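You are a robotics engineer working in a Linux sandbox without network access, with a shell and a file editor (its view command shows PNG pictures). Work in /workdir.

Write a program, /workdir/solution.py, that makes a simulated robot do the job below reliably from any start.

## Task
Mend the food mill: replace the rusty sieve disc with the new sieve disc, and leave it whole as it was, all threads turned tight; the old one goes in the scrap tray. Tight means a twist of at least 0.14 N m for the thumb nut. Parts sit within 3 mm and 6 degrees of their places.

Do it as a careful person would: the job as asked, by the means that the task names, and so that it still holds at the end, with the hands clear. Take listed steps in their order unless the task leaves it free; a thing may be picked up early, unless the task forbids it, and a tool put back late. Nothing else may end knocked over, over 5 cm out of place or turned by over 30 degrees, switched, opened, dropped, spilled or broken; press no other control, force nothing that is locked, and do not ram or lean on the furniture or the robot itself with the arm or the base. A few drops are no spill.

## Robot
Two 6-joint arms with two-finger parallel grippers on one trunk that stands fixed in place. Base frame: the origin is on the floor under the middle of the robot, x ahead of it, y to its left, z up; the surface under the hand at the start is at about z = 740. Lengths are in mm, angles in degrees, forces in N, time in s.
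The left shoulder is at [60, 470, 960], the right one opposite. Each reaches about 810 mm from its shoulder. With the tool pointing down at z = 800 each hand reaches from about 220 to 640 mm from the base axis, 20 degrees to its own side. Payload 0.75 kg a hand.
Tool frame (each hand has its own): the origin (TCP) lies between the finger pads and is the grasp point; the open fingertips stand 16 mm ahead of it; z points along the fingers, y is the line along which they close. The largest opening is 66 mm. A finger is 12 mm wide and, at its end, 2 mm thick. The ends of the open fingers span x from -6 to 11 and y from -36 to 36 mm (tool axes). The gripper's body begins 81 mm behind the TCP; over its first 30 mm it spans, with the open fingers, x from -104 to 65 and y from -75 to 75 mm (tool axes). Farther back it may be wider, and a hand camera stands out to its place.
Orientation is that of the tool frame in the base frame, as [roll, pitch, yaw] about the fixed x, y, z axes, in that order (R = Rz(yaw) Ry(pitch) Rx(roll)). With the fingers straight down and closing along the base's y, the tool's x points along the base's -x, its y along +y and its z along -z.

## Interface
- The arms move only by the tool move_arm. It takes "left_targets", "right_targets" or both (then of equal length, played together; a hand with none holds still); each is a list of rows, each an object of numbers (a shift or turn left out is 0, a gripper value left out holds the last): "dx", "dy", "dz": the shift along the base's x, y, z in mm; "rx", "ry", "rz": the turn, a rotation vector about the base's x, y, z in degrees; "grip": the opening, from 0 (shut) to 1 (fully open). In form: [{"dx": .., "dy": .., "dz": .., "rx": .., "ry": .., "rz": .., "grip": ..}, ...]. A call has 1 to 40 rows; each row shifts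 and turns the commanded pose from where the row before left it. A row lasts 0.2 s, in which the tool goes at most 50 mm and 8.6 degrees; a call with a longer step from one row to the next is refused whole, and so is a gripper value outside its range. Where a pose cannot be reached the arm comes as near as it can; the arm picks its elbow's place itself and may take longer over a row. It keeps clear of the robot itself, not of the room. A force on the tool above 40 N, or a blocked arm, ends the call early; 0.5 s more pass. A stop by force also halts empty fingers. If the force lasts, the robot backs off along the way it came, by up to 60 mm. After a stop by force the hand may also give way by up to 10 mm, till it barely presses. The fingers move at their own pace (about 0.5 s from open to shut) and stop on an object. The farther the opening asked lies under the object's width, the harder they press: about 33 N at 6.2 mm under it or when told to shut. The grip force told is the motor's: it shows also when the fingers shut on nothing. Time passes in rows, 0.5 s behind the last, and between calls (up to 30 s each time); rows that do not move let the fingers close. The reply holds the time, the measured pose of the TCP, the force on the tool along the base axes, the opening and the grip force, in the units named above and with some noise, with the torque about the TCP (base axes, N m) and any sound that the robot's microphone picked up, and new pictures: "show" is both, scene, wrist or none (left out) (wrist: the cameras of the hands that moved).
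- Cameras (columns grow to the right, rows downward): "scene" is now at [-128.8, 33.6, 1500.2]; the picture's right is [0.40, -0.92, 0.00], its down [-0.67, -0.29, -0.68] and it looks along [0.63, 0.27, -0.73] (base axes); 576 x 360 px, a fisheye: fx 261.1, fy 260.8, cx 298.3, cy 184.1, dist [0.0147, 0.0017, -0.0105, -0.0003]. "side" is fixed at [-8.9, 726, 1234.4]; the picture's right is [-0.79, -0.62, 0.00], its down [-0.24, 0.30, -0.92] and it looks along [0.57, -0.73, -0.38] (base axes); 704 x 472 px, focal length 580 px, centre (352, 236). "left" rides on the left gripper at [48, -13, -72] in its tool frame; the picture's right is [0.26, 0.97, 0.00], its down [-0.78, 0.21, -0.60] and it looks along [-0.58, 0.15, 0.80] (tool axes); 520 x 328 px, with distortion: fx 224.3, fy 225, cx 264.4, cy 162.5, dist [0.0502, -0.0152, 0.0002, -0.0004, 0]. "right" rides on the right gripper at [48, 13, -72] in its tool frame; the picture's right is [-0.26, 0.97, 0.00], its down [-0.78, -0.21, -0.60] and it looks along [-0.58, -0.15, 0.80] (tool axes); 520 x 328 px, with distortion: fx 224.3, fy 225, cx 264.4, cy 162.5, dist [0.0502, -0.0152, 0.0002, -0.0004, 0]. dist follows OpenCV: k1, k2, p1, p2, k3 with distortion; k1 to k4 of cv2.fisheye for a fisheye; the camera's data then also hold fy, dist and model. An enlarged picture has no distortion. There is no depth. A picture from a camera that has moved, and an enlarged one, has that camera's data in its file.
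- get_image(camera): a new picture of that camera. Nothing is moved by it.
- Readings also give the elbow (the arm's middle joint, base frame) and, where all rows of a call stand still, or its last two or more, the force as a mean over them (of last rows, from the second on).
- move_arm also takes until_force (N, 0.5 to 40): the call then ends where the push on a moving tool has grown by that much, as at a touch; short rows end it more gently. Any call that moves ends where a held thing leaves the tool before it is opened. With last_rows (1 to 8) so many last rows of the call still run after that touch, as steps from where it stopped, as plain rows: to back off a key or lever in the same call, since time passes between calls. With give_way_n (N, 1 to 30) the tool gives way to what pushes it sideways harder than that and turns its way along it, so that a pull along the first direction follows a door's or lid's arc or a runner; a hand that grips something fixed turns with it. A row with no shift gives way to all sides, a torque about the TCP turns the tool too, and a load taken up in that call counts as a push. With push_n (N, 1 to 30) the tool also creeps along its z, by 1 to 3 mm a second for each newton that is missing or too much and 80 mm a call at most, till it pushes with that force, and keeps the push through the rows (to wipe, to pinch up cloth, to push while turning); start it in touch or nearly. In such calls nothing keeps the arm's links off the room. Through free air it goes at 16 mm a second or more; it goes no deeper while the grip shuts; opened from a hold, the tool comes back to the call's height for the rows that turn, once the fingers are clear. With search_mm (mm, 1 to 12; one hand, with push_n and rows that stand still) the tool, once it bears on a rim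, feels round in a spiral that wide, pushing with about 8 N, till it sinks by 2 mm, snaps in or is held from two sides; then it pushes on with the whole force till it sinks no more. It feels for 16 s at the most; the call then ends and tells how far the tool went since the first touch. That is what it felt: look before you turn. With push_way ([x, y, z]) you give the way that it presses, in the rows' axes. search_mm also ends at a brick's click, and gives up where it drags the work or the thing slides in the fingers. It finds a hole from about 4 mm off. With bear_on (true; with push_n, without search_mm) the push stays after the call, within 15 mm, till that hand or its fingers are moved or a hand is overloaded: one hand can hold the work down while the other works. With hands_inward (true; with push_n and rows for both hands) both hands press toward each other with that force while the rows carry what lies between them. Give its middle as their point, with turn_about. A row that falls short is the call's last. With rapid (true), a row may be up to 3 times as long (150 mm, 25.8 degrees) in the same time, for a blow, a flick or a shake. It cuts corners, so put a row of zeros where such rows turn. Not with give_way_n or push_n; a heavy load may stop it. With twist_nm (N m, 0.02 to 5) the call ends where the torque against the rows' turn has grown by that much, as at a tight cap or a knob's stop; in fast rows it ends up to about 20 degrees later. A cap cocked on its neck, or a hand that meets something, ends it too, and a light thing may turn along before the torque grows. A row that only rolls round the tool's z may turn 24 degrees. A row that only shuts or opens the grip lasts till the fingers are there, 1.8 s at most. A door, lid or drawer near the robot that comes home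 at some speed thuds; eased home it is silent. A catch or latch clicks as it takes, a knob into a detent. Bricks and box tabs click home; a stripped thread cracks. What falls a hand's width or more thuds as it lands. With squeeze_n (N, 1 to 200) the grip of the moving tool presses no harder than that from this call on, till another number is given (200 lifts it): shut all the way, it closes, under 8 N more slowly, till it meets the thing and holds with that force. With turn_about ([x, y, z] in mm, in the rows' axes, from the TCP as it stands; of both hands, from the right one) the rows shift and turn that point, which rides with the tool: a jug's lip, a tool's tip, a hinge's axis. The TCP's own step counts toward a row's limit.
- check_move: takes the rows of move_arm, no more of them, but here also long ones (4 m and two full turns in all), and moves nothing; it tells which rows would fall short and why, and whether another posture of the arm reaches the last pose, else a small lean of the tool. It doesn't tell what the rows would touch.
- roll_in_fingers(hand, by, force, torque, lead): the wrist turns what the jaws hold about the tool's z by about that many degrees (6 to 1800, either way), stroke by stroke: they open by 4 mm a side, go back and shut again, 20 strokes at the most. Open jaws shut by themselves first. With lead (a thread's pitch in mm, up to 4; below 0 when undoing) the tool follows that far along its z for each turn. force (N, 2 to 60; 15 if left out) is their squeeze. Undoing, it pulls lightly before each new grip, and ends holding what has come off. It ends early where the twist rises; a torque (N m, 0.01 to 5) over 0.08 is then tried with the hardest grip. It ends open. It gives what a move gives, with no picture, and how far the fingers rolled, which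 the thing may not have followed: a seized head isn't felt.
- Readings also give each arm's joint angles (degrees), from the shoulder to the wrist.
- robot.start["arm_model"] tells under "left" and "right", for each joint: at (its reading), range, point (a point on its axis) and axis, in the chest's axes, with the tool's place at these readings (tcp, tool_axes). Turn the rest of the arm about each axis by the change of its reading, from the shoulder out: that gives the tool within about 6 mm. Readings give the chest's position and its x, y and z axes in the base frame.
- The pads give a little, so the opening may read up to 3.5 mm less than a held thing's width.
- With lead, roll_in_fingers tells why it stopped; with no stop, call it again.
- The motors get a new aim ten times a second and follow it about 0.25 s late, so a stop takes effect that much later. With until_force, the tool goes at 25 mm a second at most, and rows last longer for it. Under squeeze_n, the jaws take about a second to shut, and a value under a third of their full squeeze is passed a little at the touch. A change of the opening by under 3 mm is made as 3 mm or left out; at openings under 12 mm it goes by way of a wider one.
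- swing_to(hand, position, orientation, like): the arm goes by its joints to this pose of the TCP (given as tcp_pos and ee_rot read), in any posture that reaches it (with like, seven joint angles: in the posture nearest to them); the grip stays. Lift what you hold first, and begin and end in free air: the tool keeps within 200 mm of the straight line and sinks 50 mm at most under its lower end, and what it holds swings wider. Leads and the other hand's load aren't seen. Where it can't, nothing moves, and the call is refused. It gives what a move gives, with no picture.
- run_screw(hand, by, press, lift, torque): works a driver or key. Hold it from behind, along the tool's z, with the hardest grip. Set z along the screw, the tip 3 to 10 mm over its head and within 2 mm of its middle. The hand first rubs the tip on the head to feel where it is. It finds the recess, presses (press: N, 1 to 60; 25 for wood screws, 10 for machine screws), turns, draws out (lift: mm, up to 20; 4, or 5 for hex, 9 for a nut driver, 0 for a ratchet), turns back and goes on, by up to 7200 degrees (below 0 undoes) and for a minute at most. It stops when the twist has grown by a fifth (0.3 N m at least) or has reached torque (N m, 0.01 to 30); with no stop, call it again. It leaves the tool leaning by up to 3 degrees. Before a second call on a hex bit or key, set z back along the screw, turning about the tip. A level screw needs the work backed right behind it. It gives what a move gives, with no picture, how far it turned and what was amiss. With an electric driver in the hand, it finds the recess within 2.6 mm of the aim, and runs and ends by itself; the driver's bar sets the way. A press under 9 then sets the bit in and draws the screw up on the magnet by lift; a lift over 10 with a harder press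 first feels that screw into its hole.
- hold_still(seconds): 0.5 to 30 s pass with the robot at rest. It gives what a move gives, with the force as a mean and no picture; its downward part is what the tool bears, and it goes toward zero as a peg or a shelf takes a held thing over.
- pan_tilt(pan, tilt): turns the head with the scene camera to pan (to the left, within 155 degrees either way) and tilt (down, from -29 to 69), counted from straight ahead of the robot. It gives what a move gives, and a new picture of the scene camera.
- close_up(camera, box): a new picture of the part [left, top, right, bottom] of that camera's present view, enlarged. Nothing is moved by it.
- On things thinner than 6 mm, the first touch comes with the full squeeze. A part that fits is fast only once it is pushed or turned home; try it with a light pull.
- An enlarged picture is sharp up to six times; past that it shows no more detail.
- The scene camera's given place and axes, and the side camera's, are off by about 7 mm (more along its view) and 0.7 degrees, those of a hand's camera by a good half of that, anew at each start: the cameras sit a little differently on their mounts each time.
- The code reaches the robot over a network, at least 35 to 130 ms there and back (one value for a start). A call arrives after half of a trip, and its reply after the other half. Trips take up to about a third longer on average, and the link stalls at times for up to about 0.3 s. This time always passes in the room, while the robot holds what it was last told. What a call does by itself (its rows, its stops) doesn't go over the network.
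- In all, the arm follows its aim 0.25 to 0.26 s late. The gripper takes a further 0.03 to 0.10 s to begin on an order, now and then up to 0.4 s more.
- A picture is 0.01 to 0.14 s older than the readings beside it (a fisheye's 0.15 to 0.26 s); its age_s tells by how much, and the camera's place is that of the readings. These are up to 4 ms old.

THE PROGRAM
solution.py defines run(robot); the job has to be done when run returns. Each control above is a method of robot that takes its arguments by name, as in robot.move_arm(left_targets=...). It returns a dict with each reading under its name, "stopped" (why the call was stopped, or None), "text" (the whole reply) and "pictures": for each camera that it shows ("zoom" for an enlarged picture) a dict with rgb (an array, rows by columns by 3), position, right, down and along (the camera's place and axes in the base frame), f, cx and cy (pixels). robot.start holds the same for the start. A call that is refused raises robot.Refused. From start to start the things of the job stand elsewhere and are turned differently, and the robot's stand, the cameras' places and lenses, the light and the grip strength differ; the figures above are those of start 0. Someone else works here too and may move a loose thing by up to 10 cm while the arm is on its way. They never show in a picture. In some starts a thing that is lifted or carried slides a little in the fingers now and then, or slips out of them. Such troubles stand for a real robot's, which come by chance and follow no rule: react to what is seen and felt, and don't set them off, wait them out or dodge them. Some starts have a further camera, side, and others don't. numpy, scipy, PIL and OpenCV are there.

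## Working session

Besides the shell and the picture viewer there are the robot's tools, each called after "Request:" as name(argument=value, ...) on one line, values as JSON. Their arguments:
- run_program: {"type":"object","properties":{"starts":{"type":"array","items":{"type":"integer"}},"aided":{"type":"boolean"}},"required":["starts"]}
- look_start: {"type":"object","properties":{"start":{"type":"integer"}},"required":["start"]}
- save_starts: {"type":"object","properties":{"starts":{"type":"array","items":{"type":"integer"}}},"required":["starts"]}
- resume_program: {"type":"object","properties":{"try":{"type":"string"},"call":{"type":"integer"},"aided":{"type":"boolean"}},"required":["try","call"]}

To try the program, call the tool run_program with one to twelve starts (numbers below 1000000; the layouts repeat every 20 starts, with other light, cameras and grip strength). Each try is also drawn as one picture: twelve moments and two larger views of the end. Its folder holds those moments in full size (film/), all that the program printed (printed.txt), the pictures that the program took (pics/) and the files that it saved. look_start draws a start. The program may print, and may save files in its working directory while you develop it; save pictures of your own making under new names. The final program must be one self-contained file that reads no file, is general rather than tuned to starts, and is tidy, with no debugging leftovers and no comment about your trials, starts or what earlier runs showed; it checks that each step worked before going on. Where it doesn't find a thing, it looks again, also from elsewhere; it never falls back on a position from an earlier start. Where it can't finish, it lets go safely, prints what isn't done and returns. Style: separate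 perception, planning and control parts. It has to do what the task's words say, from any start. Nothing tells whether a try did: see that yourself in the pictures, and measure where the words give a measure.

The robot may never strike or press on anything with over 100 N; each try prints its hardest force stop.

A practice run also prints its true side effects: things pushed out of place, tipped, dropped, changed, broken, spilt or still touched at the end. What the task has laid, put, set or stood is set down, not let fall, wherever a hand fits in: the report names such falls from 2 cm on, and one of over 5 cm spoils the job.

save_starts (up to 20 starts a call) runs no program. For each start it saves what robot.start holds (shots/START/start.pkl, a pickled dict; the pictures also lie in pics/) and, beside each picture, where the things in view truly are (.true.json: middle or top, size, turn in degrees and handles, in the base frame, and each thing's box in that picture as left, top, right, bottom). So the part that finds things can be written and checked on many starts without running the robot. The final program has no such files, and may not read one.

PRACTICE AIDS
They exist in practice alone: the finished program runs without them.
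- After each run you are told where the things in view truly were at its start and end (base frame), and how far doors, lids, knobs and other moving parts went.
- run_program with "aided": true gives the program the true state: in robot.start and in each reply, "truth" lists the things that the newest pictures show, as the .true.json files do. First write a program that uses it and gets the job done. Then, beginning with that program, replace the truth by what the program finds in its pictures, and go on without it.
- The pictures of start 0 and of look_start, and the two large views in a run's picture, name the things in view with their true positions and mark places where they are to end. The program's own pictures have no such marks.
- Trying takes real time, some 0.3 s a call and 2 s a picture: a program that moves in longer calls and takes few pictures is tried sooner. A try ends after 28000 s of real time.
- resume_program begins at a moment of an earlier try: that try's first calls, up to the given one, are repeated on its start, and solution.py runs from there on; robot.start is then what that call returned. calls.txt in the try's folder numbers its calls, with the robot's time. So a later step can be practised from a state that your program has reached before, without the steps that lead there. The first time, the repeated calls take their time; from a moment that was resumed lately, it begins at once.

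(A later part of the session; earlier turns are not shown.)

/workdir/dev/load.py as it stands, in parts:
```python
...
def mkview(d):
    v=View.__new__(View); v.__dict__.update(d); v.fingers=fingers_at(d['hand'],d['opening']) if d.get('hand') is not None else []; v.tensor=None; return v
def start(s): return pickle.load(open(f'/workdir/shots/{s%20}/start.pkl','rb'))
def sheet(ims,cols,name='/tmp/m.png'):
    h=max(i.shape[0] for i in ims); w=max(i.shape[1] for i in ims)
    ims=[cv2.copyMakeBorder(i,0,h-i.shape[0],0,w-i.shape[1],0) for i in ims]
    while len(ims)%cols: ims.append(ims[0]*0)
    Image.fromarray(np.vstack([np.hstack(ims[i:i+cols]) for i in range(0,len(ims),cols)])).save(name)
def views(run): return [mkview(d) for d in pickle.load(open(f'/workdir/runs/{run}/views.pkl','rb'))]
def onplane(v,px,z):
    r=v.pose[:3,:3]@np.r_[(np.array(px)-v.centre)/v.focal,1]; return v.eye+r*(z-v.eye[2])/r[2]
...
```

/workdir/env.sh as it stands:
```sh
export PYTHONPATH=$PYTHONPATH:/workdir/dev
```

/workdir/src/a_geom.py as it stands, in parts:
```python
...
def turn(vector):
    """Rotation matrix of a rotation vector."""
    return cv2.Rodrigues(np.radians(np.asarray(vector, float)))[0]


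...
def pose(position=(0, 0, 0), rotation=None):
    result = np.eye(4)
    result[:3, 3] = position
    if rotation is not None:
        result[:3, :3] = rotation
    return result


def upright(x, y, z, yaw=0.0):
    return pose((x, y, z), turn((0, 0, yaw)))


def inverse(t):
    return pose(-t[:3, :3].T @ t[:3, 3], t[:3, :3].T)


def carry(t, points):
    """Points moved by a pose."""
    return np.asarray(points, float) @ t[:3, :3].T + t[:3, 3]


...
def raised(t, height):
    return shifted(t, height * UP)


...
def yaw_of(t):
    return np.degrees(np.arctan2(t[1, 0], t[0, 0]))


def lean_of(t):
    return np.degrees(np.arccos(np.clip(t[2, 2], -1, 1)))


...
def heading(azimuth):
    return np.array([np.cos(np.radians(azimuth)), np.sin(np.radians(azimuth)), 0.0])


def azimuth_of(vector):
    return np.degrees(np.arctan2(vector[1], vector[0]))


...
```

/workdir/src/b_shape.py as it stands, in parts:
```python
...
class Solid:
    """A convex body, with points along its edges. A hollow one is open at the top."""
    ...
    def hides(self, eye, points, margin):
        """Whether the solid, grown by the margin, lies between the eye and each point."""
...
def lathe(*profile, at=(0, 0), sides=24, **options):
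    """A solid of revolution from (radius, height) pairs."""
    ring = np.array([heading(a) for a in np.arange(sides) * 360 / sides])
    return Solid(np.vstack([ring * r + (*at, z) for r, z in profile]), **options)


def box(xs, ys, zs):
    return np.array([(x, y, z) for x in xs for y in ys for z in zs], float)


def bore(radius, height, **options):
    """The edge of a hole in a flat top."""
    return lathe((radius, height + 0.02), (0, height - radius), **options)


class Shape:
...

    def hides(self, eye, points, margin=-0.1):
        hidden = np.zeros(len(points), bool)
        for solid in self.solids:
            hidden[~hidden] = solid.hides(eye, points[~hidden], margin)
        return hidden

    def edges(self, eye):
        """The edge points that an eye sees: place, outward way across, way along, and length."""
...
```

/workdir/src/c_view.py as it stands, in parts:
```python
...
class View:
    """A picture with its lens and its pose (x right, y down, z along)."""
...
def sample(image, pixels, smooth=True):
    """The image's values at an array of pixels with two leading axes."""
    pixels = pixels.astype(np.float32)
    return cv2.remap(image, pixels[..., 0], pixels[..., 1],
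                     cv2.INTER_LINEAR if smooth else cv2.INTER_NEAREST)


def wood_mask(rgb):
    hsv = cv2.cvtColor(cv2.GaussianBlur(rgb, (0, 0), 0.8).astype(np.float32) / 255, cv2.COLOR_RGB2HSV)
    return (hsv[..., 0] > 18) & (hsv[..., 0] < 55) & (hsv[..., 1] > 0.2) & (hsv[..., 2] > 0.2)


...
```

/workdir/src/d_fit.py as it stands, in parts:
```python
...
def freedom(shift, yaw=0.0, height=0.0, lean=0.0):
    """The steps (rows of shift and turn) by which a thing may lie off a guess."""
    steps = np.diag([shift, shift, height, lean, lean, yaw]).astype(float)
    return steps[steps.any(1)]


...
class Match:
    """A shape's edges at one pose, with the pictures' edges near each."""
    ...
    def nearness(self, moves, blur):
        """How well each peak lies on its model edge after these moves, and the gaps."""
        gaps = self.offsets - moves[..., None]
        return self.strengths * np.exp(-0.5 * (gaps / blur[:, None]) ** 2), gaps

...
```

View /tmp/m.png

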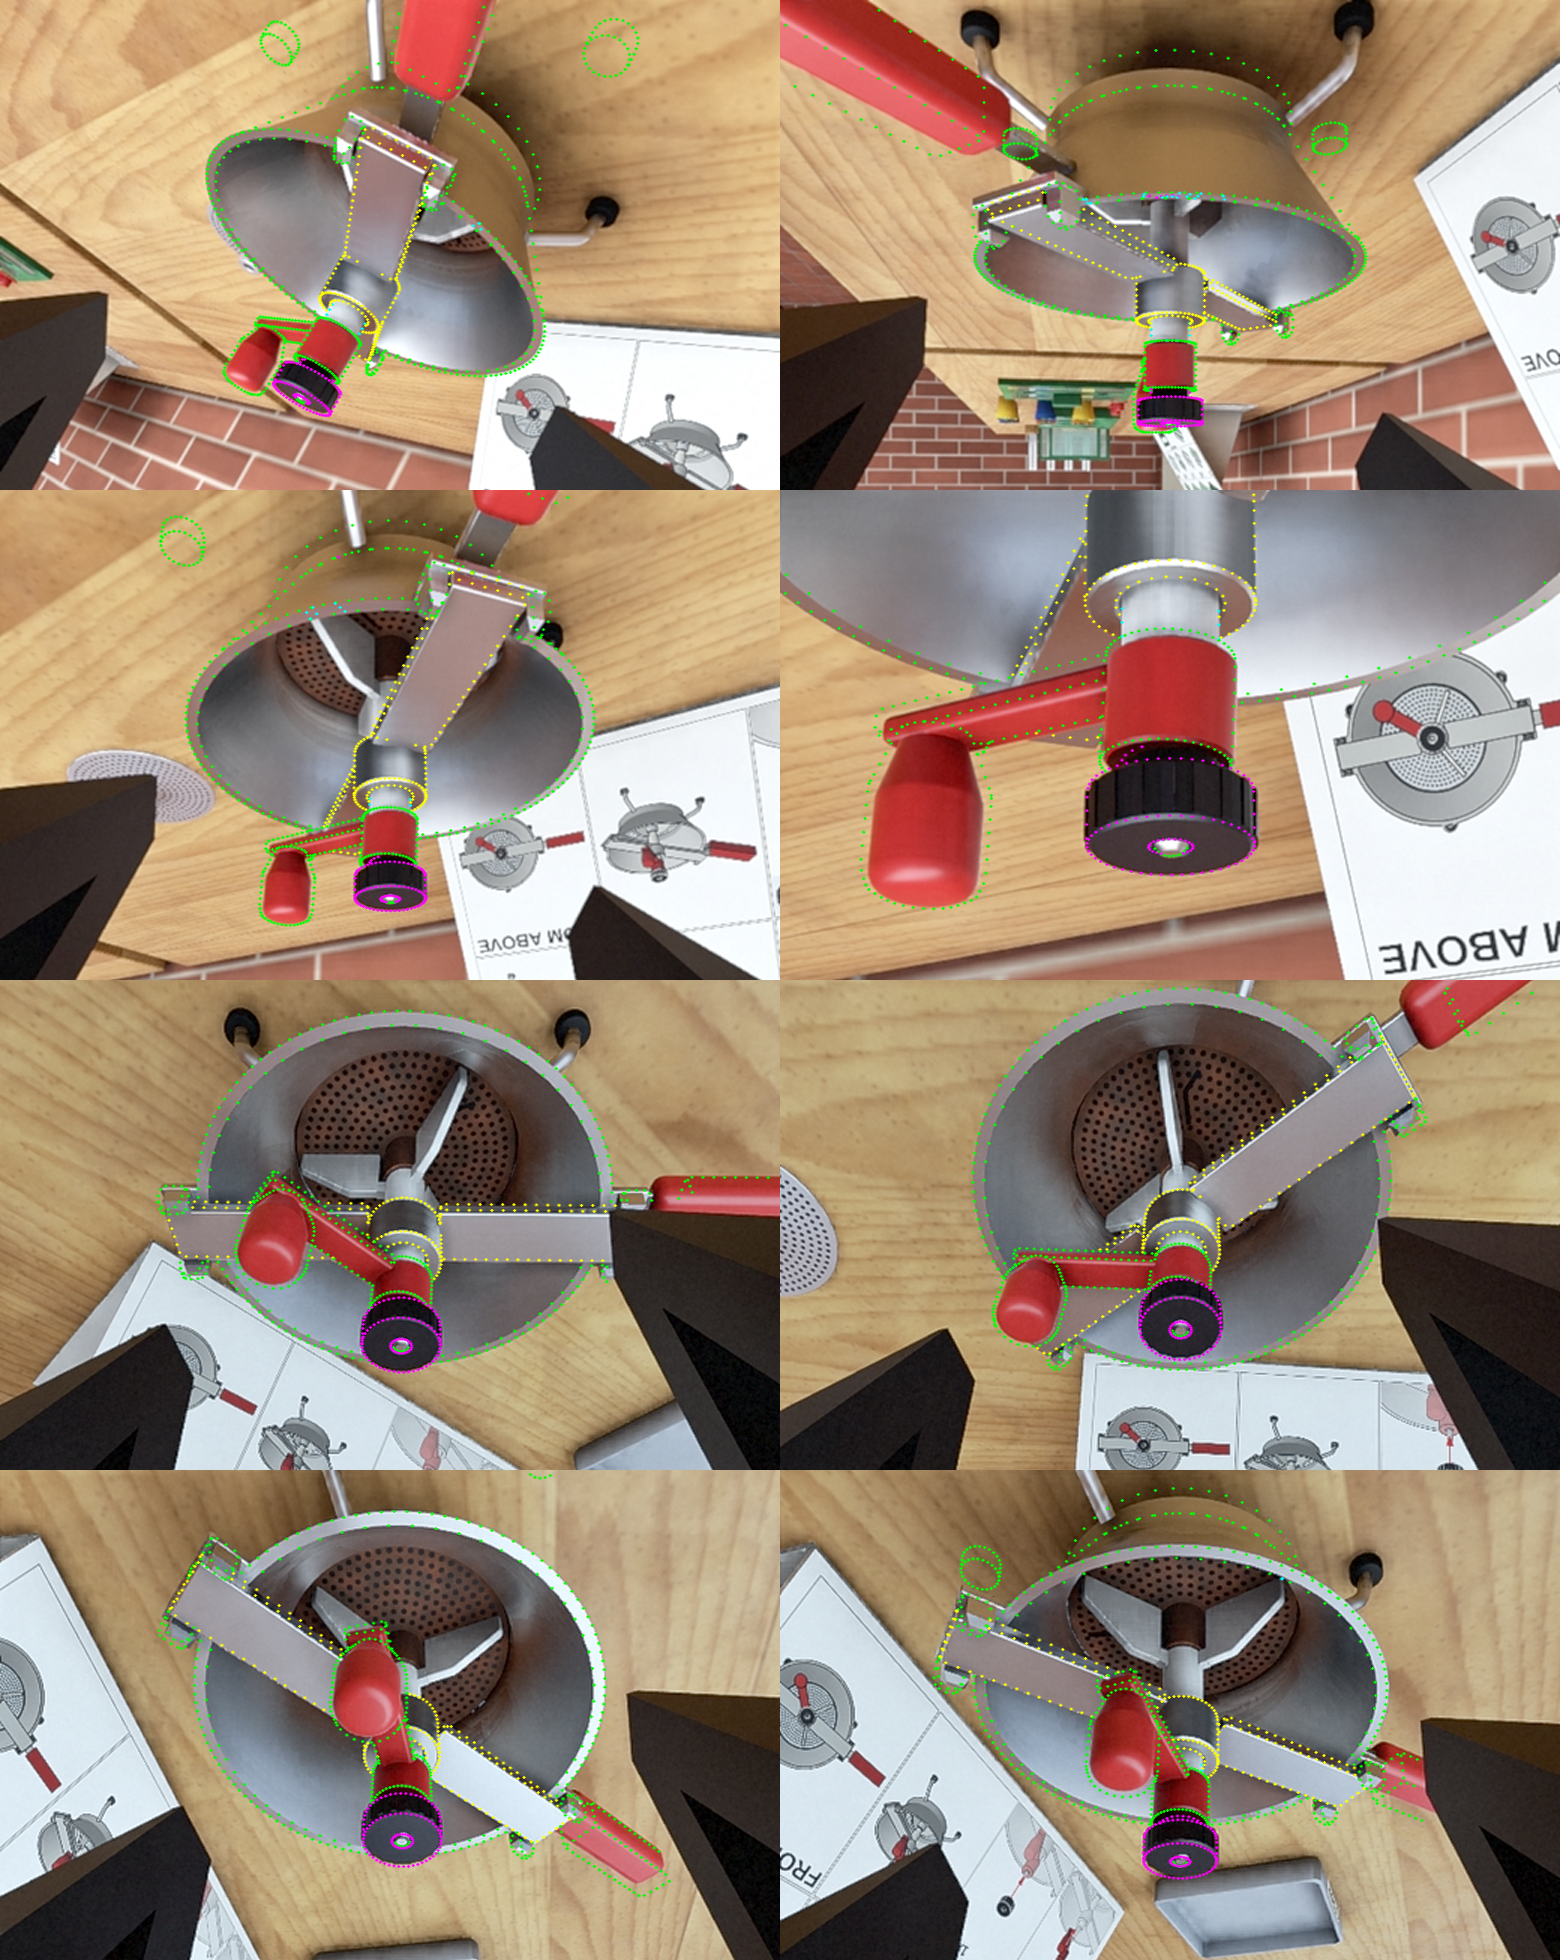

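```bash
cd /workdir && . env.sh && python3 - <<'E'
s=open('src/b_shape.py').read()
old=s[s.index("def bore("):s.index("    def hides(self, eye, points, margin=-0.1)")]
new='''def ring(radius, height, **options):
    """A circle on a flat top, such as the edge of a bore."""
    return lathe((radius, height + 0.02), (0, height), **options)


class Shape:
    """A rigid thing in its own frame. Its marks hide nothing, and its blanks show no edges."""

    def __init__(self, *solids, marks=(), blanks=()):
        self.solids = (*solids, *blanks)
        samples = np.array([sample for solid in (*solids, *marks) for sample in solid.samples])
        self.points, self.spans, self.normals = samples[:, 0], samples[:, 1], samples[:, 2:]
        self.sharp = (self.normals[:, 0] * self.normals[:, 1]).sum(1) < 0.6
        self.corners = np.vstack([solid.corners for solid in self.solids])
        self.skin = np.array([sample[0] for solid in self.solids for sample in solid.samples])

'''
s=s.replace(old,new).replace("    ring = np.array([heading(a)","    circle = np.array([heading(a)").replace("np.vstack([ring * r","np.vstack([circle * r")
open('src/b_shape.py','w').write(s)
E
python3 - <<'E'
from load import *
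vs=views('019_start0'); mv=[mkview(x) for x in pickle.load(open('dev/mv0.pkl','rb'))]
M=upright(464.4,-78.7,740,-48)
for v,px in ((mv[0],(241/1.5,47/1.5)),(mv[0],(572/1.5,47/1.5)),(vs[2],(602/1.5,212/1.5)),(vs[4],(200/1.5,28/1.5)),(vs[4],(573/1.5,18/1.5))):
    p=carry(inverse(M),onplane(v,px,745)); print(p,np.hypot(*p[:2]),azimuth_of(p))
E
cat > dev/dims.py <<'E'
D=dict(rim_o=88.4,rim_i=83.9,rim_z=92,sh_r=4,sh_z=146,th_r=3,tip_z=163,tip_r=2.1,
 h0=112,h1=195,hw=11,hz0=68,hz1=82,hc=3,peg0=92,peg1=101,pegy0=14.2,pegy1=20,pegz=101,pegt=105,
 foot_r=97,foot_R=8,foot_z=8,
 d_r=53.5,d_z=3,d_hr=10,d_hz=26,d_b=5.2,
 p_r=9,p_z0=22,p_z1=88,p_b=5.2,b0=12.5,b1=51,bt=2,bz=26,bz1=10,bx=32,bz0=0,
 r_r=16,r_z=22,r_b=10.3,r_l=101,r_w=13,r_t0=2,r_t=6,r_0=15.5,
 c_r=12,c_z=21,c_b=5.2,c_l=66,c_w=7,c_t0=1,c_t=5.5,k_x=56,k_r0=7.5,k_r=11.3,k_z1=18,k_z2=35,k_z3=40,k_r3=7,
 n_r=15,n_z=16,n_z0=5.5,n_c=9,n_b=4)
def build(D,only=None):
    g=type('o',(),D); S={}
    if only in(None,'bowl'): S['bowl']=Shape(
        lathe((g.sh_r,30),(g.sh_r,g.sh_z),sides=16), lathe((g.th_r,g.sh_z),(g.th_r,g.tip_z-.9),(g.tip_r,g.tip_z),sides=16),
        Solid(np.vstack([box((-g.h1,-g.h0),(-g.hw,g.hw),(g.hz0+g.hc,g.hz1-g.hc)),box((-g.h1+g.hc,-g.h0-g.hc),(g.hc-g.hw,g.hw-g.hc),(g.hz0,g.hz1))]),5),
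        *[Solid(np.vstack([box((g.peg0,g.peg1),(g.pegy0,g.pegy1),(92,g.pegz)),box((g.peg0+3,g.peg1-3),(g.pegy0+2,g.pegy1-2),(g.pegt,))])*(x,y,1),5) for x in(1,-1) for y in(1,-1)],
        *[lathe((g.foot_R,0),(g.foot_R,g.foot_z),at=g.foot_r*heading(a)[:2],sides=12) for a in (-10,110,230)],
        marks=[ring(r,g.rim_z,sides=72,step=9) for r in (g.rim_o,g.rim_i)],
        blanks=[lathe((53,26),(g.rim_o,g.rim_z),sides=36,step=8,hollow=True),*[Solid(box((88*s,102*s),(-20,20),(88,92))) for s in(1,-1)]])
    if only in(None,'disc'): S['disc']=Shape(lathe((g.d_r,0),(g.d_r,g.d_z),sides=48,step=8),lathe((g.d_hr,g.d_z),(g.d_hr,g.d_hz)),marks=[ring(g.d_b,g.d_hz)])
    blade=np.vstack([box((g.b0,g.b1),(-g.bt,g.bt),(g.bz0,g.bz1)),box((g.b0,g.bx),(-g.bt,g.bt),(g.bz,))])
    if only in(None,'paddle'): S['paddle']=Shape(lathe((g.p_r,g.p_z0),(g.p_r,g.p_z1)),*[Solid(blade@turn((0,0,a))) for a in(0,120,240)],marks=[ring(g.p_b,g.p_z1)])
    if only in(None,'bridge'): S['bridge']=Shape(lathe((g.r_r,0),(g.r_r,g.r_z)),*[Solid(box((s*g.r_0,s*g.r_l),(-g.r_w,g.r_w),(g.r_t0,g.r_t)),5) for s in(1,-1)],marks=[ring(g.r_b,g.r_z)])
    if only in(None,'crank'): S['crank']=Shape(lathe((g.c_r,0),(g.c_r,g.c_z)),Solid(box((10,g.c_l),(-g.c_w,g.c_w),(g.c_t0,g.c_t))),
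        lathe((g.k_r0,g.c_t),(g.k_r,g.k_z1),(g.k_r,g.k_z2),(g.k_r-1.2,g.k_z3-1.7),(g.k_r3,g.k_z3),at=(g.k_x,0)),marks=[ring(g.c_b,g.c_z)])
    if only in(None,'nut'): S['nut']=Shape(lathe((g.n_r,g.n_z0),(g.n_r,g.n_z)),lathe((g.n_c,0),(g.n_c,g.n_z0)),marks=[ring(g.n_b,g.n_z)])
    return S
E
```

```text
[ 76.43 -44.49   5.  ] 88.43321966930603 -30.201794577404307
[-75.68 -45.4    5.  ] 88.25213534228115 -149.04128677774068
[-1.68 87.28  5.  ] 87.2952422489615 91.10115064800229
[-77.62 -42.82   5.  ] 88.64541487830819 -151.11699677448632
[-2.95 88.18  5.  ] 88.22440591575742 91.91492123806559
```

```bash
cd /workdir && . env.sh && sed -i 's/foot_r=97/foot_r=88.3/; s/(-10,110,230)/(90,210,330)/' dev/dims.py && cat > dev/fitdims.py <<'E'
from load import *
exec(open('dev/dims.py').read())
import os
if os.path.exists('dev/D.pkl'): D.update(pickle.load(open('dev/D.pkl','rb')))
v19=views('019_start0'); mv=[mkview(x) for x in pickle.load(open('dev/mv0.pkl','rb'))]; v15=views('015_start0'); v16=views('016_start0'); v17=views('017_start0')
def stack(M,names):
    z=dict(bowl=0,disc=33,paddle=37,bridge=92,crank=125,nut=146)
    o={n:raised(M,z[n]) for n in names}
    if 'crank' in o: o['crank']=o['crank']@upright(0,0,0,-40)@pose((0,0,0),turn((0,3,0)))
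    return o
ALL=['bowl','disc','paddle','bridge','crank','nut']
M0=upright(464.4,-78.7,740,-48); M1=upright(461.8,-92.8,740,-54.5)
sets=[(mv+v19[2:8],stack(M0,ALL)),(v15[2:7],stack(M1,ALL[:5])),(v15[12:16]+v16[:1],stack(M1,ALL[:4])),(v16[6:11],stack(M1,ALL[:3])),(v16[16:20]+v17[:2],stack(M1,ALL[:2])),
 (v16[20:22]+[v16[5]],dict(bridge=upright(330.6,-399.2,740,-54.5))),(v16[22:24]+[v16[15]],dict(paddle=upright(530.7,-220.4,740,-54.5))),([v16[24],v17[5]],dict(disc=upright(532.8,-336.9,740))),
 ([v15[11],v16[21]],dict(crank=upright(405,-256.3,740,-94))),([v15[1]],dict(nut=upright(298.6,-232.3,740)))]
def refit(S,rng=1):
    for vs,at in sets:
        for n in at:
            o=[(S[m],at[m]) for m in at if m!=n]
            st=freedom(2*rng,0 if n in('disc','nut') else 4*rng,0,0)
            if n=='crank' and len(at)>1: st=freedom(2,4,1,2)
            t=time.time(); at[n],s=fit(S[n],at[n],vs,st,o)
            print(n,at[n][:3,3],'%.1f lean %.1f sup %.2f  %.1fs'%(yaw_of(at[n]),lean_of(at[n]),s,time.time()-t))
def score(S,n,blur):
    tot=w=0
    for vs,at in sets:
        if n not in at: continue
        for v in vs:
            m=Match(S[n],at[n],[v],freedom(1),[(S[m],at[m]) for m in at if m!=n],reach=3*blur+1)
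            if m.empty: continue
            tot+=(m.nearness(np.zeros(len(m.weights)),np.hypot(m.blur*.7,blur))[0].max(-1)-.25)@m.weights; w+=m.weights.sum()
    return tot/1e3
G=dict(bowl='rim_o rim_i rim_z sh_r sh_z th_r tip_z tip_r h0 h1 hw hz0 hz1 hc peg0 peg1 pegy0 pegy1 pegz pegt foot_r foot_R foot_z',disc='d_r d_z d_hr d_hz d_b',
 paddle='p_r p_z0 p_z1 p_b b0 b1 bt bz bz1 bx bz0',bridge='r_r r_z r_b r_l r_w r_t0 r_t r_0',crank='c_r c_z c_b c_l c_w c_t0 c_t k_x k_r0 k_r k_z1 k_z2 k_z3 k_r3',nut='n_r n_z n_z0 n_c n_b')
if __name__=='__main__':
    import sys
    S=build(D); refit(S)
    for blur,span in eval(sys.argv[1]):
        for n in sys.argv[2:]:
            for k in G[n].split():
                big=3 if k in('h0','h1','hz0','hz1','bz','bz1','bx','k_z1','k_z2') else 1
                vals=D[k]+np.linspace(-span,span,5)*big; sc=[]
                for x in vals:
                    S.update(build({**D,k:x},n)); sc.append(score(S,n,blur))
                i=int(np.argmax(sc)); x=vals[i]
                if 0<i<4: x+=(vals[1]-vals[0])*.5*(sc[i+1]-sc[i-1])/(2*sc[i]-sc[i-1]-sc[i+1]+1e-9)
                print(k,'%.2f -> %.2f'%(D[k],x),np.round(np.array(sc)-sc[2],2),flush=True); D[k]=round(float(x),2); S.update(build(D,n))
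    old=pickle.load(open('dev/D.pkl','rb')) if os.path.exists('dev/D.pkl') else {}
    old.update({k:D[k] for n in sys.argv[2:] for k in G[n].split()}); pickle.dump(old,open('dev/D.pkl','wb'))
E
export OMP_NUM_THREADS=1; (timeout 560 python3 dev/fitdims.py "[(.7,1.6),(.25,.6)]" bowl nut > /tmp/a.txt 2>&1 &) ; timeout 560 python3 dev/fitdims.py "[(.7,1.6),(.25,.6)]" disc paddle bridge crank > /tmp/b.txt 2>&1; sleep 20; cat /tmp/a.txt; grep -- '->' /tmp/b.txt
```

```text
bowl [464.45 -78.82 740.  ] -47.7 lean 0.0 sup 0.57  1.2s
disc [464.72 -77.89 773.  ] -48.0 lean 0.0 sup 0.41  0.2s
paddle [464.31 -78.68 777.  ] -47.8 lean 0.0 sup 0.49  0.4s
bridge [464.36 -78.91 832.  ] -47.8 lean 0.0 sup 0.49  0.4s
crank [464.44 -78.5  865.47] -87.8 lean 2.9 sup 0.47  0.6s
nut [464.02 -78.8  886.  ] -48.0 lean 0.0 sup 0.55  0.2s
bowl [462.46 -92.08 740.  ] -53.7 lean 0.0 sup 0.64  0.2s
disc [462.48 -93.09 773.  ] -54.5 lean 0.0 sup 0.55  0.0s
paddle [462.23 -92.25 777.  ] -53.3 lean 0.0 sup 0.47  0.1s
bridge [462.19 -93.31 832.  ] -54.0 lean 0.0 sup 0.63  0.1s
crank [462.18 -91.71 867.27] -90.3 lean 6.6 sup 0.51  0.1s
bowl [462.46 -92.07 740.  ] -53.8 lean 0.0 sup 0.62  0.2s
disc [461.99 -93.08 773.  ] -54.5 lean 0.0 sup 0.49  0.0s
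paddle [462.14 -92.3  777.  ] -53.4 lean 0.0 sup 0.55  0.1s
bridge [462.17 -93.34 832.  ] -54.0 lean 0.0 sup 0.60  0.1s
bowl [462.   -92.68 740.  ] -53.9 lean 0.0 sup 0.59  0.2s
disc [461.91 -93.64 773.  ] -54.5 lean 0.0 sup 0.45  0.1s
paddle [461.73 -92.73 777.  ] -53.9 lean 0.0 sup 0.55  0.1s
bowl [461.9  -92.73 740.  ] -53.0 lean 0.0 sup 0.63  0.2s
disc [461.02 -93.24 773.  ] -54.5 lean 0.0 sup 0.46  0.1s
bridge [ 330.46 -399.5   740.  ] -54.3 lean 0.0 sup 0.53  0.1s
paddle [ 531.44 -219.94  740.  ] -54.0 lean 0.0 sup 0.53  0.1s
disc [ 532.56 -337.12  740.  ] 0.0 lean 0.0 sup 0.40  0.0s
crank [ 404.04 -257.13  740.  ] -88.9 lean 0.0 sup 0.50  0.0s
nut [ 298.29 -232.36  740.  ] 0.0 lean 0.0 sup 0.60  0.0s
rim_o 88.40 -> 88.55 [-23.86 -11.53   0.    -5.17 -18.69]
rim_i 83.90 -> 83.86 [-24.58  -8.99   0.   -11.   -25.52]
rim_z 92.00 -> 92.04 [-28.72 -10.86   0.    -8.87 -26.56]
sh_r 4.00 -> 3.97 [-2.41 -1.18  0.   -1.38 -2.96]
sh_z 146.00 -> 144.40 [ 0.22  0.18  0.   -0.37 -0.37]
th_r 3.00 -> 2.74 [-0.81 -0.12  0.   -0.56 -2.74]
tip_z 163.00 -> 162.91 [-1.34 -0.41  0.   -0.64 -0.96]
tip_r 2.10 -> 1.98 [-0.39 -0.38  0.   -0.69 -1.18]
h0 112.00 -> 111.32 [-0.23 -0.05  0.   -0.19 -0.29]
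h1 195.00 -> 192.87 [-0.02  0.04  0.   -0.05 -0.04]
hw 11.00 -> 11.28 [-0.84 -0.47  0.   -0.08 -0.72]
hz0 68.00 -> 65.52 [ 0.05  0.46  0.   -0.21 -0.19]
hz1 82.00 -> 81.92 [-1.03 -0.95  0.   -1.09 -1.34]
hc 3.00 -> 2.95 [-0.77 -0.22  0.   -0.28 -0.79]
peg0 92.00 -> 90.40 [ 0.98  0.43  0.   -0.19 -0.3 ]
peg1 101.00 -> 99.40 [ 0.61  0.3   0.   -0.01 -0.19]
pegy0 14.20 -> 13.76 [-0.37  0.02  0.   -0.34 -0.71]
pegy1 20.00 -> 19.03 [ 0.2   0.33  0.   -0.49 -1.12]
pegz 101.00 -> 100.11 [ 0.04  0.1   0.   -0.26 -0.75]
pegt 105.00 -> 103.40 [ 0.64  0.34  0.   -0.3  -0.48]
foot_r 88.30 -> 87.87 [-0.23  0.01  0.   -0.25 -0.47]
foot_R 8.00 -> 7.66 [-0.34 -0.03  0.   -0.33 -0.65]
foot_z 8.00 -> 7.26 [-0.02  0.05  0.   -0.08 -0.16]
n_r 15.00 -> 14.94 [-5.08 -1.68  0.   -2.26 -6.15]
n_z 16.00 -> 15.67 [-1.92 -0.13  0.   -1.38 -2.88]
n_z0 5.50 -> 5.50 [-0.83 -0.38  0.   -0.38 -1.22]
n_c 9.00 -> 8.78 [-0.06 -0.01  0.   -0.04 -0.05]
n_b 4.00 -> 3.77 [-0.79 -0.1   0.   -0.37 -1.11]
rim_o 88.55 -> 88.56 [-12.38  -3.98   0.    -3.65 -11.95]
rim_i 83.86 -> 83.84 [-12.78  -3.65   0.    -4.95 -14.61]
rim_z 92.04 -> 92.05 [-14.17  -4.24   0.    -3.66 -13.32]
sh_r 3.97 -> 3.97 [-1.57 -0.67  0.   -0.63 -1.87]
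sh_z 144.40 -> 145.00 [-0.55 -0.19  0.    0.13  0.14]
th_r 2.74 -> 2.55 [-0.44  0.09  0.   -0.06 -0.53]
tip_z 162.91 -> 162.76 [-0.46  0.    0.   -0.31 -0.71]
tip_r 1.98 -> 2.05 [-0.58 -0.53  0.   -0.18 -0.73]
h0 111.32 -> 110.80 [-0.22  0.02  0.   -0.13 -0.15]
h1 192.87 -> 193.10 [-0.08 -0.05  0.   -0.02 -0.06]
hw 11.28 -> 11.18 [-0.45 -0.07  0.   -0.33 -0.81]
hz0 65.52 -> 64.93 [-0.28  0.07  0.   -0.21 -0.39]
hz1 81.92 -> 81.84 [-1.09 -0.49  0.   -0.71 -1.11]
hc 2.95 -> 3.04 [-0.43 -0.15  0.   -0.04 -0.29]
peg0 90.40 -> 89.80 [ 0.59  0.25  0.   -0.16 -0.33]
peg1 99.40 -> 99.14 [-0.06  0.08  0.   -0.23 -0.5 ]
pegy0 13.76 -> 13.56 [-0.08  0.02  0.   -0.05 -0.22]
pegy1 19.03 -> 19.47 [-0.65 -0.32  0.    0.15  0.15]
pegz 100.11 -> 100.23 [-0.34 -0.24  0.   -0.03 -0.08]
pegt 103.40 -> 103.31 [-0.25 -0.05  0.   -0.18 -0.38]
foot_r 87.87 -> 88.06 [-0.15 -0.06  0.    0.01 -0.06]
foot_R 7.66 -> 7.64 [-0.16 -0.05  0.   -0.07 -0.16]
foot_z 7.26 -> 7.29 [-0.05 -0.02  0.   -0.01 -0.05]
n_r 14.94 -> 14.93 [-2.11 -0.65  0.   -0.75 -2.17]
n_z 15.67 -> 15.64 [-0.94 -0.22  0.   -0.33 -1.05]
n_z0 5.50 -> 5.62 [-0.45 -0.22  0.   -0.03 -0.27]
n_c 8.78 -> 8.78 [-0.01 -0.01  0.   -0.01 -0.02]
n_b 3.77 -> 3.52 [-0.04  0.04  0.   -0.11 -0.22]
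d_r 53.50 -> 53.03 [-3.42  0.37  0.   -4.66 -7.51]
d_z 3.00 -> 3.16 [-2.24 -0.79  0.   -0.34 -1.51]
d_hr 10.00 -> 10.12 [-2.48 -1.39  0.   -0.75 -1.83]
d_hz 26.00 -> 26.85 [-0.87 -0.39  0.    0.19  0.04]
d_b 5.20 -> 5.03 [-0.37 -0.1   0.   -0.23 -0.56]
p_r 9.00 -> 9.12 [-4.71 -2.51  0.   -1.38 -4.03]
p_z0 22.00 -> 23.12 [-0.09 -0.05  0.    0.63  0.56]
p_z1 88.00 -> 87.42 [-0.72  0.29  0.   -0.93 -1.81]
p_b 5.20 -> 5.12 [-0.76 -0.24  0.   -0.37 -0.92]
b0 12.50 -> 12.59 [-1.03 -0.57  0.   -0.36 -1.18]
b1 51.00 -> 50.25 [-0.1   0.35  0.   -0.59 -0.86]
bt 2.00 -> 1.92 [-8.05 -2.89  0.   -4.23 -8.84]
bz 26.00 -> 28.36 [-3.16 -1.29  0.    0.94 -0.07]
bz1 10.00 -> 10.00 [-1.57 -0.76  0.   -0.76 -1.67]
bx 32.00 -> 27.20 [ 1.27  0.98  0.   -0.74 -1.43]
bz0 0.00 -> 0.46 [-3.32 -0.68  0.    0.05 -0.64]
r_r 16.00 -> 15.75 [-4.27 -0.89  0.   -3.97 -8.98]
r_z 22.00 -> 22.02 [-2.27 -0.46  0.   -0.41 -1.8 ]
r_b 10.30 -> 10.09 [-1.63 -0.35  0.   -1.17 -2.64]
r_l 101.00 -> 100.54 [-0.4   0.04  0.   -0.23 -0.53]
r_w 13.00 -> 12.82 [-10.68  -3.52   0.    -9.28 -16.6 ]
r_t0 2.00 -> 0.40 [ 1.48  1.36  0.   -1.34 -1.04]
r_t 6.00 -> 5.90 [-7.83 -2.04  0.   -3.33 -8.11]
r_0 15.50 -> 14.52 [ 0.46  0.75  0.   -0.71 -1.73]
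c_r 12.00 -> 11.79 [-3.28 -0.78  0.   -2.58 -5.2 ]
c_z 21.00 -> 19.99 [ 0.29  0.41  0.   -0.96 -1.51]
c_b 5.20 -> 4.62 [-0.09  0.04  0.   -0.25 -0.45]
c_l 66.00 -> 65.53 [-0.23  0.02  0.   -0.39 -0.67]
c_w 7.00 -> 6.66 [-1.56 -0.32  0.   -3.72 -6.94]
c_t0 1.00 -> 0.77 [-1.47 -0.29  0.   -1.05 -2.25]
c_t 5.50 -> 5.22 [-1.66 -0.15  0.   -0.86 -1.82]
k_x 56.00 -> 56.76 [-2.28 -1.25  0.    0.43 -0.09]
k_r0 7.50 -> 6.39 [ 0.49  0.56  0.   -0.66 -1.04]
k_r 11.30 -> 10.69 [-0.99  0.55  0.   -2.34 -4.05]
k_z1 18.00 -> 16.71 [-0.43  0.02  0.   -0.39 -0.79]
k_z2 35.00 -> 33.85 [-0.17 -0.01  0.   -0.58 -0.83]
k_z3 40.00 -> 38.40 [ 0.9   0.42  0.   -0.28 -0.48]
k_r3 7.00 -> 8.60 [ 0.08  0.06  0.   -0.09  0.38]
d_r 53.03 -> 53.06 [-1.7  -0.5   0.   -0.32 -2.14]
d_z 3.16 -> 3.15 [-0.6  -0.17  0.   -0.21 -0.61]
d_hr 10.12 -> 10.09 [-0.91 -0.26  0.   -0.4  -1.02]
d_hz 26.85 -> 26.62 [-0.05  0.03  0.   -0.06 -0.18]
d_b 5.03 -> 4.78 [-0.03  0.04  0.   -0.11 -0.22]
p_r 9.12 -> 9.12 [-3.63 -1.22  0.   -1.23 -3.67]
p_z0 23.12 -> 22.93 [-0.39  0.06  0.   -0.13 -0.25]
p_z1 87.42 -> 87.55 [-0.96 -0.46  0.   -0.03 -0.51]
p_b 5.12 -> 5.07 [-0.16 -0.04  0.   -0.08 -0.35]
b0 12.59 -> 12.64 [-0.69 -0.25  0.   -0.12 -0.55]
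b1 50.25 -> 50.85 [-0.6  -0.22  0.    0.01  0.01]
bt 1.92 -> 1.99 [-6.23 -2.36  0.   -0.91 -4.33]
bz 28.36 -> 29.24 [-3.77 -2.24  0.    1.28 -0.13]
bz1 10.00 -> 10.12 [-1.26 -0.55  0.   -0.31 -1.38]
bx 27.20 -> 26.56 [-0.48  0.18  0.   -0.71 -1.42]
bz0 0.46 -> 0.68 [-0.74 -0.3   0.    0.07 -0.17]
r_r 15.75 -> 15.97 [-1.53 -0.99  0.    0.59 -1.42]
r_z 22.02 -> 21.78 [-0.26  0.22  0.   -0.74 -1.52]
r_b 10.09 -> 9.85 [-0.22  0.19  0.   -0.61 -1.29]
r_l 100.54 -> 100.51 [-0.26 -0.07  0.   -0.1  -0.44]
r_w 12.82 -> 12.69 [ -6.15  -0.33   0.    -5.57 -12.85]
r_t0 0.40 -> 0.62 [-1.84 -0.66  0.    0.15 -0.38]
r_t 5.90 -> 5.96 [-3.72 -1.19  0.   -0.52 -3.18]
r_0 14.52 -> 14.43 [-0.26 -0.13  0.   -0.48 -0.96]
c_r 11.79 -> 11.68 [-1.   -0.13  0.   -0.95 -2.43]
c_z 19.99 -> 20.59 [-0.11 -0.1   0.    0.23  0.25]
c_b 4.62 -> 4.42 [-0.02  0.01  0.   -0.03 -0.09]
c_l 65.53 -> 65.39 [-0.09 -0.    0.   -0.04 -0.21]
c_w 6.66 -> 6.57 [-1.96 -0.33  0.   -1.35 -3.43]
c_t0 0.77 -> 0.65 [-0.45 -0.05  0.   -0.39 -1.11]
c_t 5.22 -> 5.09 [-0.55 -0.03  0.   -0.45 -1.16]
k_x 56.76 -> 56.90 [-1.43 -0.67  0.   -0.01 -0.67]
k_r0 6.39 -> 6.55 [-0.2  -0.06  0.    0.01 -0.24]
k_r 10.69 -> 10.75 [-1.88 -0.79  0.   -0.32 -1.37]
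k_z1 16.71 -> 17.25 [-0.33 -0.13  0.    0.01 -0.1 ]
k_z2 33.85 -> 34.00 [-0.17 -0.1   0.   -0.05 -0.37]
k_z3 38.40 -> 37.80 [ 0.34  0.16  0.   -0.17 -0.32]
k_r3 8.60 -> 8.00 [ 0.3   0.14  0.   -0.03 -0.1 ]
```

```bash
cd /workdir && . env.sh && python3 - <<'E'
from load import *
ims=[]
for s in range(20):
    st=start(s); row=[]
    for c in ('scene','left','right'):
        v=View(st['pictures'][c]); rgb=cv2.GaussianBlur(v.rgb,(0,0),1).astype(np.float32)
        m=wood_mask(v.rgb); L=np.log(rgb+4); u=(L[...,0]-L[...,1])[m]; w=(L[...,1]-L[...,2])[m]
        row.append('%s u %.2f±%.2f v %.2f±%.2f R %3.0f'%(c[0],np.median(u),np.subtract(*np.percentile(u,[84,16]))/2,np.median(w),np.subtract(*np.percentile(w,[84,16]))/2,np.median(rgb[...,0][m])))
    print(s,' | '.join(row))
    ims.append(cv2.resize(st['pictures']['right']['rgb'],None,fx=.6,fy=.6,interpolation=cv2.INTER_AREA))
sheet(ims,5)
E
```

```text
0 s u 0.29±0.06 v 0.50±0.16 R 215 | l u 0.27±0.05 v 0.46±0.06 R 183 | r u 0.21±0.05 v 0.42±0.05 R 171
1 s u 0.28±0.06 v 0.49±0.08 R 190 | l u 0.29±0.06 v 0.44±0.07 R 177 | r u 0.29±0.05 v 0.47±0.04 R 188
2 s u 0.30±0.06 v 0.48±0.08 R 207 | l u 0.26±0.06 v 0.42±0.06 R 196 | r u 0.30±0.05 v 0.44±0.06 R 183
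3 s u 0.22±0.05 v 0.43±0.08 R 190 | l u 0.24±0.06 v 0.43±0.07 R 186 | r u 0.30±0.05 v 0.47±0.06 R 181
4 s u 0.24±0.07 v 0.46±0.17 R 207 | l u 0.31±0.08 v 0.49±0.07 R 229 | r u 0.29±0.08 v 0.49±0.06 R 194
5 s u 0.22±0.06 v 0.44±0.09 R 207 | l u 0.22±0.07 v 0.42±0.09 R 220 | r u 0.29±0.05 v 0.47±0.06 R 169
6 s u 0.28±0.07 v 0.49±0.08 R 194 | l u 0.26±0.07 v 0.44±0.06 R 197 | r u 0.32±0.05 v 0.50±0.06 R 186
7 s u 0.24±0.06 v 0.45±0.07 R 180 | l u 0.26±0.07 v 0.41±0.07 R 187 | r u 0.24±0.06 v 0.41±0.06 R 178
8 s u 0.27±0.06 v 0.44±0.07 R 209 | l u 0.25±0.07 v 0.43±0.06 R 186 | r u 0.36±0.05 v 0.49±0.06 R 180
9 s u 0.24±0.07 v 0.46±0.11 R 206 | l u 0.26±0.07 v 0.47±0.06 R 221 | r u 0.28±0.06 v 0.43±0.05 R 216
10 s u 0.27±0.05 v 0.51±0.19 R 198 | l u 0.28±0.05 v 0.47±0.06 R 189 | r u 0.30±0.05 v 0.50±0.07 R 196
11 s u 0.26±0.06 v 0.46±0.06 R 219 | l u 0.30±0.06 v 0.46±0.07 R 206 | r u 0.34±0.04 v 0.50±0.05 R 184
12 s u 0.22±0.06 v 0.42±0.09 R 189 | l u 0.28±0.08 v 0.44±0.09 R 193 | r u 0.37±0.05 v 0.49±0.06 R 182
13 s u 0.29±0.07 v 0.51±0.13 R 190 | l u 0.29±0.08 v 0.49±0.07 R 166 | r u 0.29±0.06 v 0.52±0.06 R 186
14 s u 0.25±0.06 v 0.47±0.11 R 204 | l u 0.31±0.06 v 0.48±0.07 R 161 | r u 0.30±0.05 v 0.46±0.05 R 180
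15 s u 0.25±0.06 v 0.45±0.07 R 202 | l u 0.28±0.06 v 0.44±0.06 R 188 | r u 0.34±0.05 v 0.48±0.06 R 170
16 s u 0.28±0.06 v 0.50±0.20 R 186 | l u 0.31±0.06 v 0.47±0.06 R 184 | r u 0.27±0.06 v 0.49±0.07 R 194
17 s u 0.30±0.07 v 0.50±0.12 R 192 | l u 0.24±0.06 v 0.44±0.06 R 186 | r u 0.31±0.05 v 0.49±0.05 R 170
18 s u 0.26±0.06 v 0.48±0.08 R 212 | l u 0.26±0.06 v 0.45±0.06 R 190 | r u 0.28±0.05 v 0.47±0.06 R 182
19 s u 0.31±0.07 v 0.49±0.09 R 191 | l u 0.38±0.06 v 0.50±0.06 R 189 | r u 0.31±0.04 v 0.50±0.04 R 193
```

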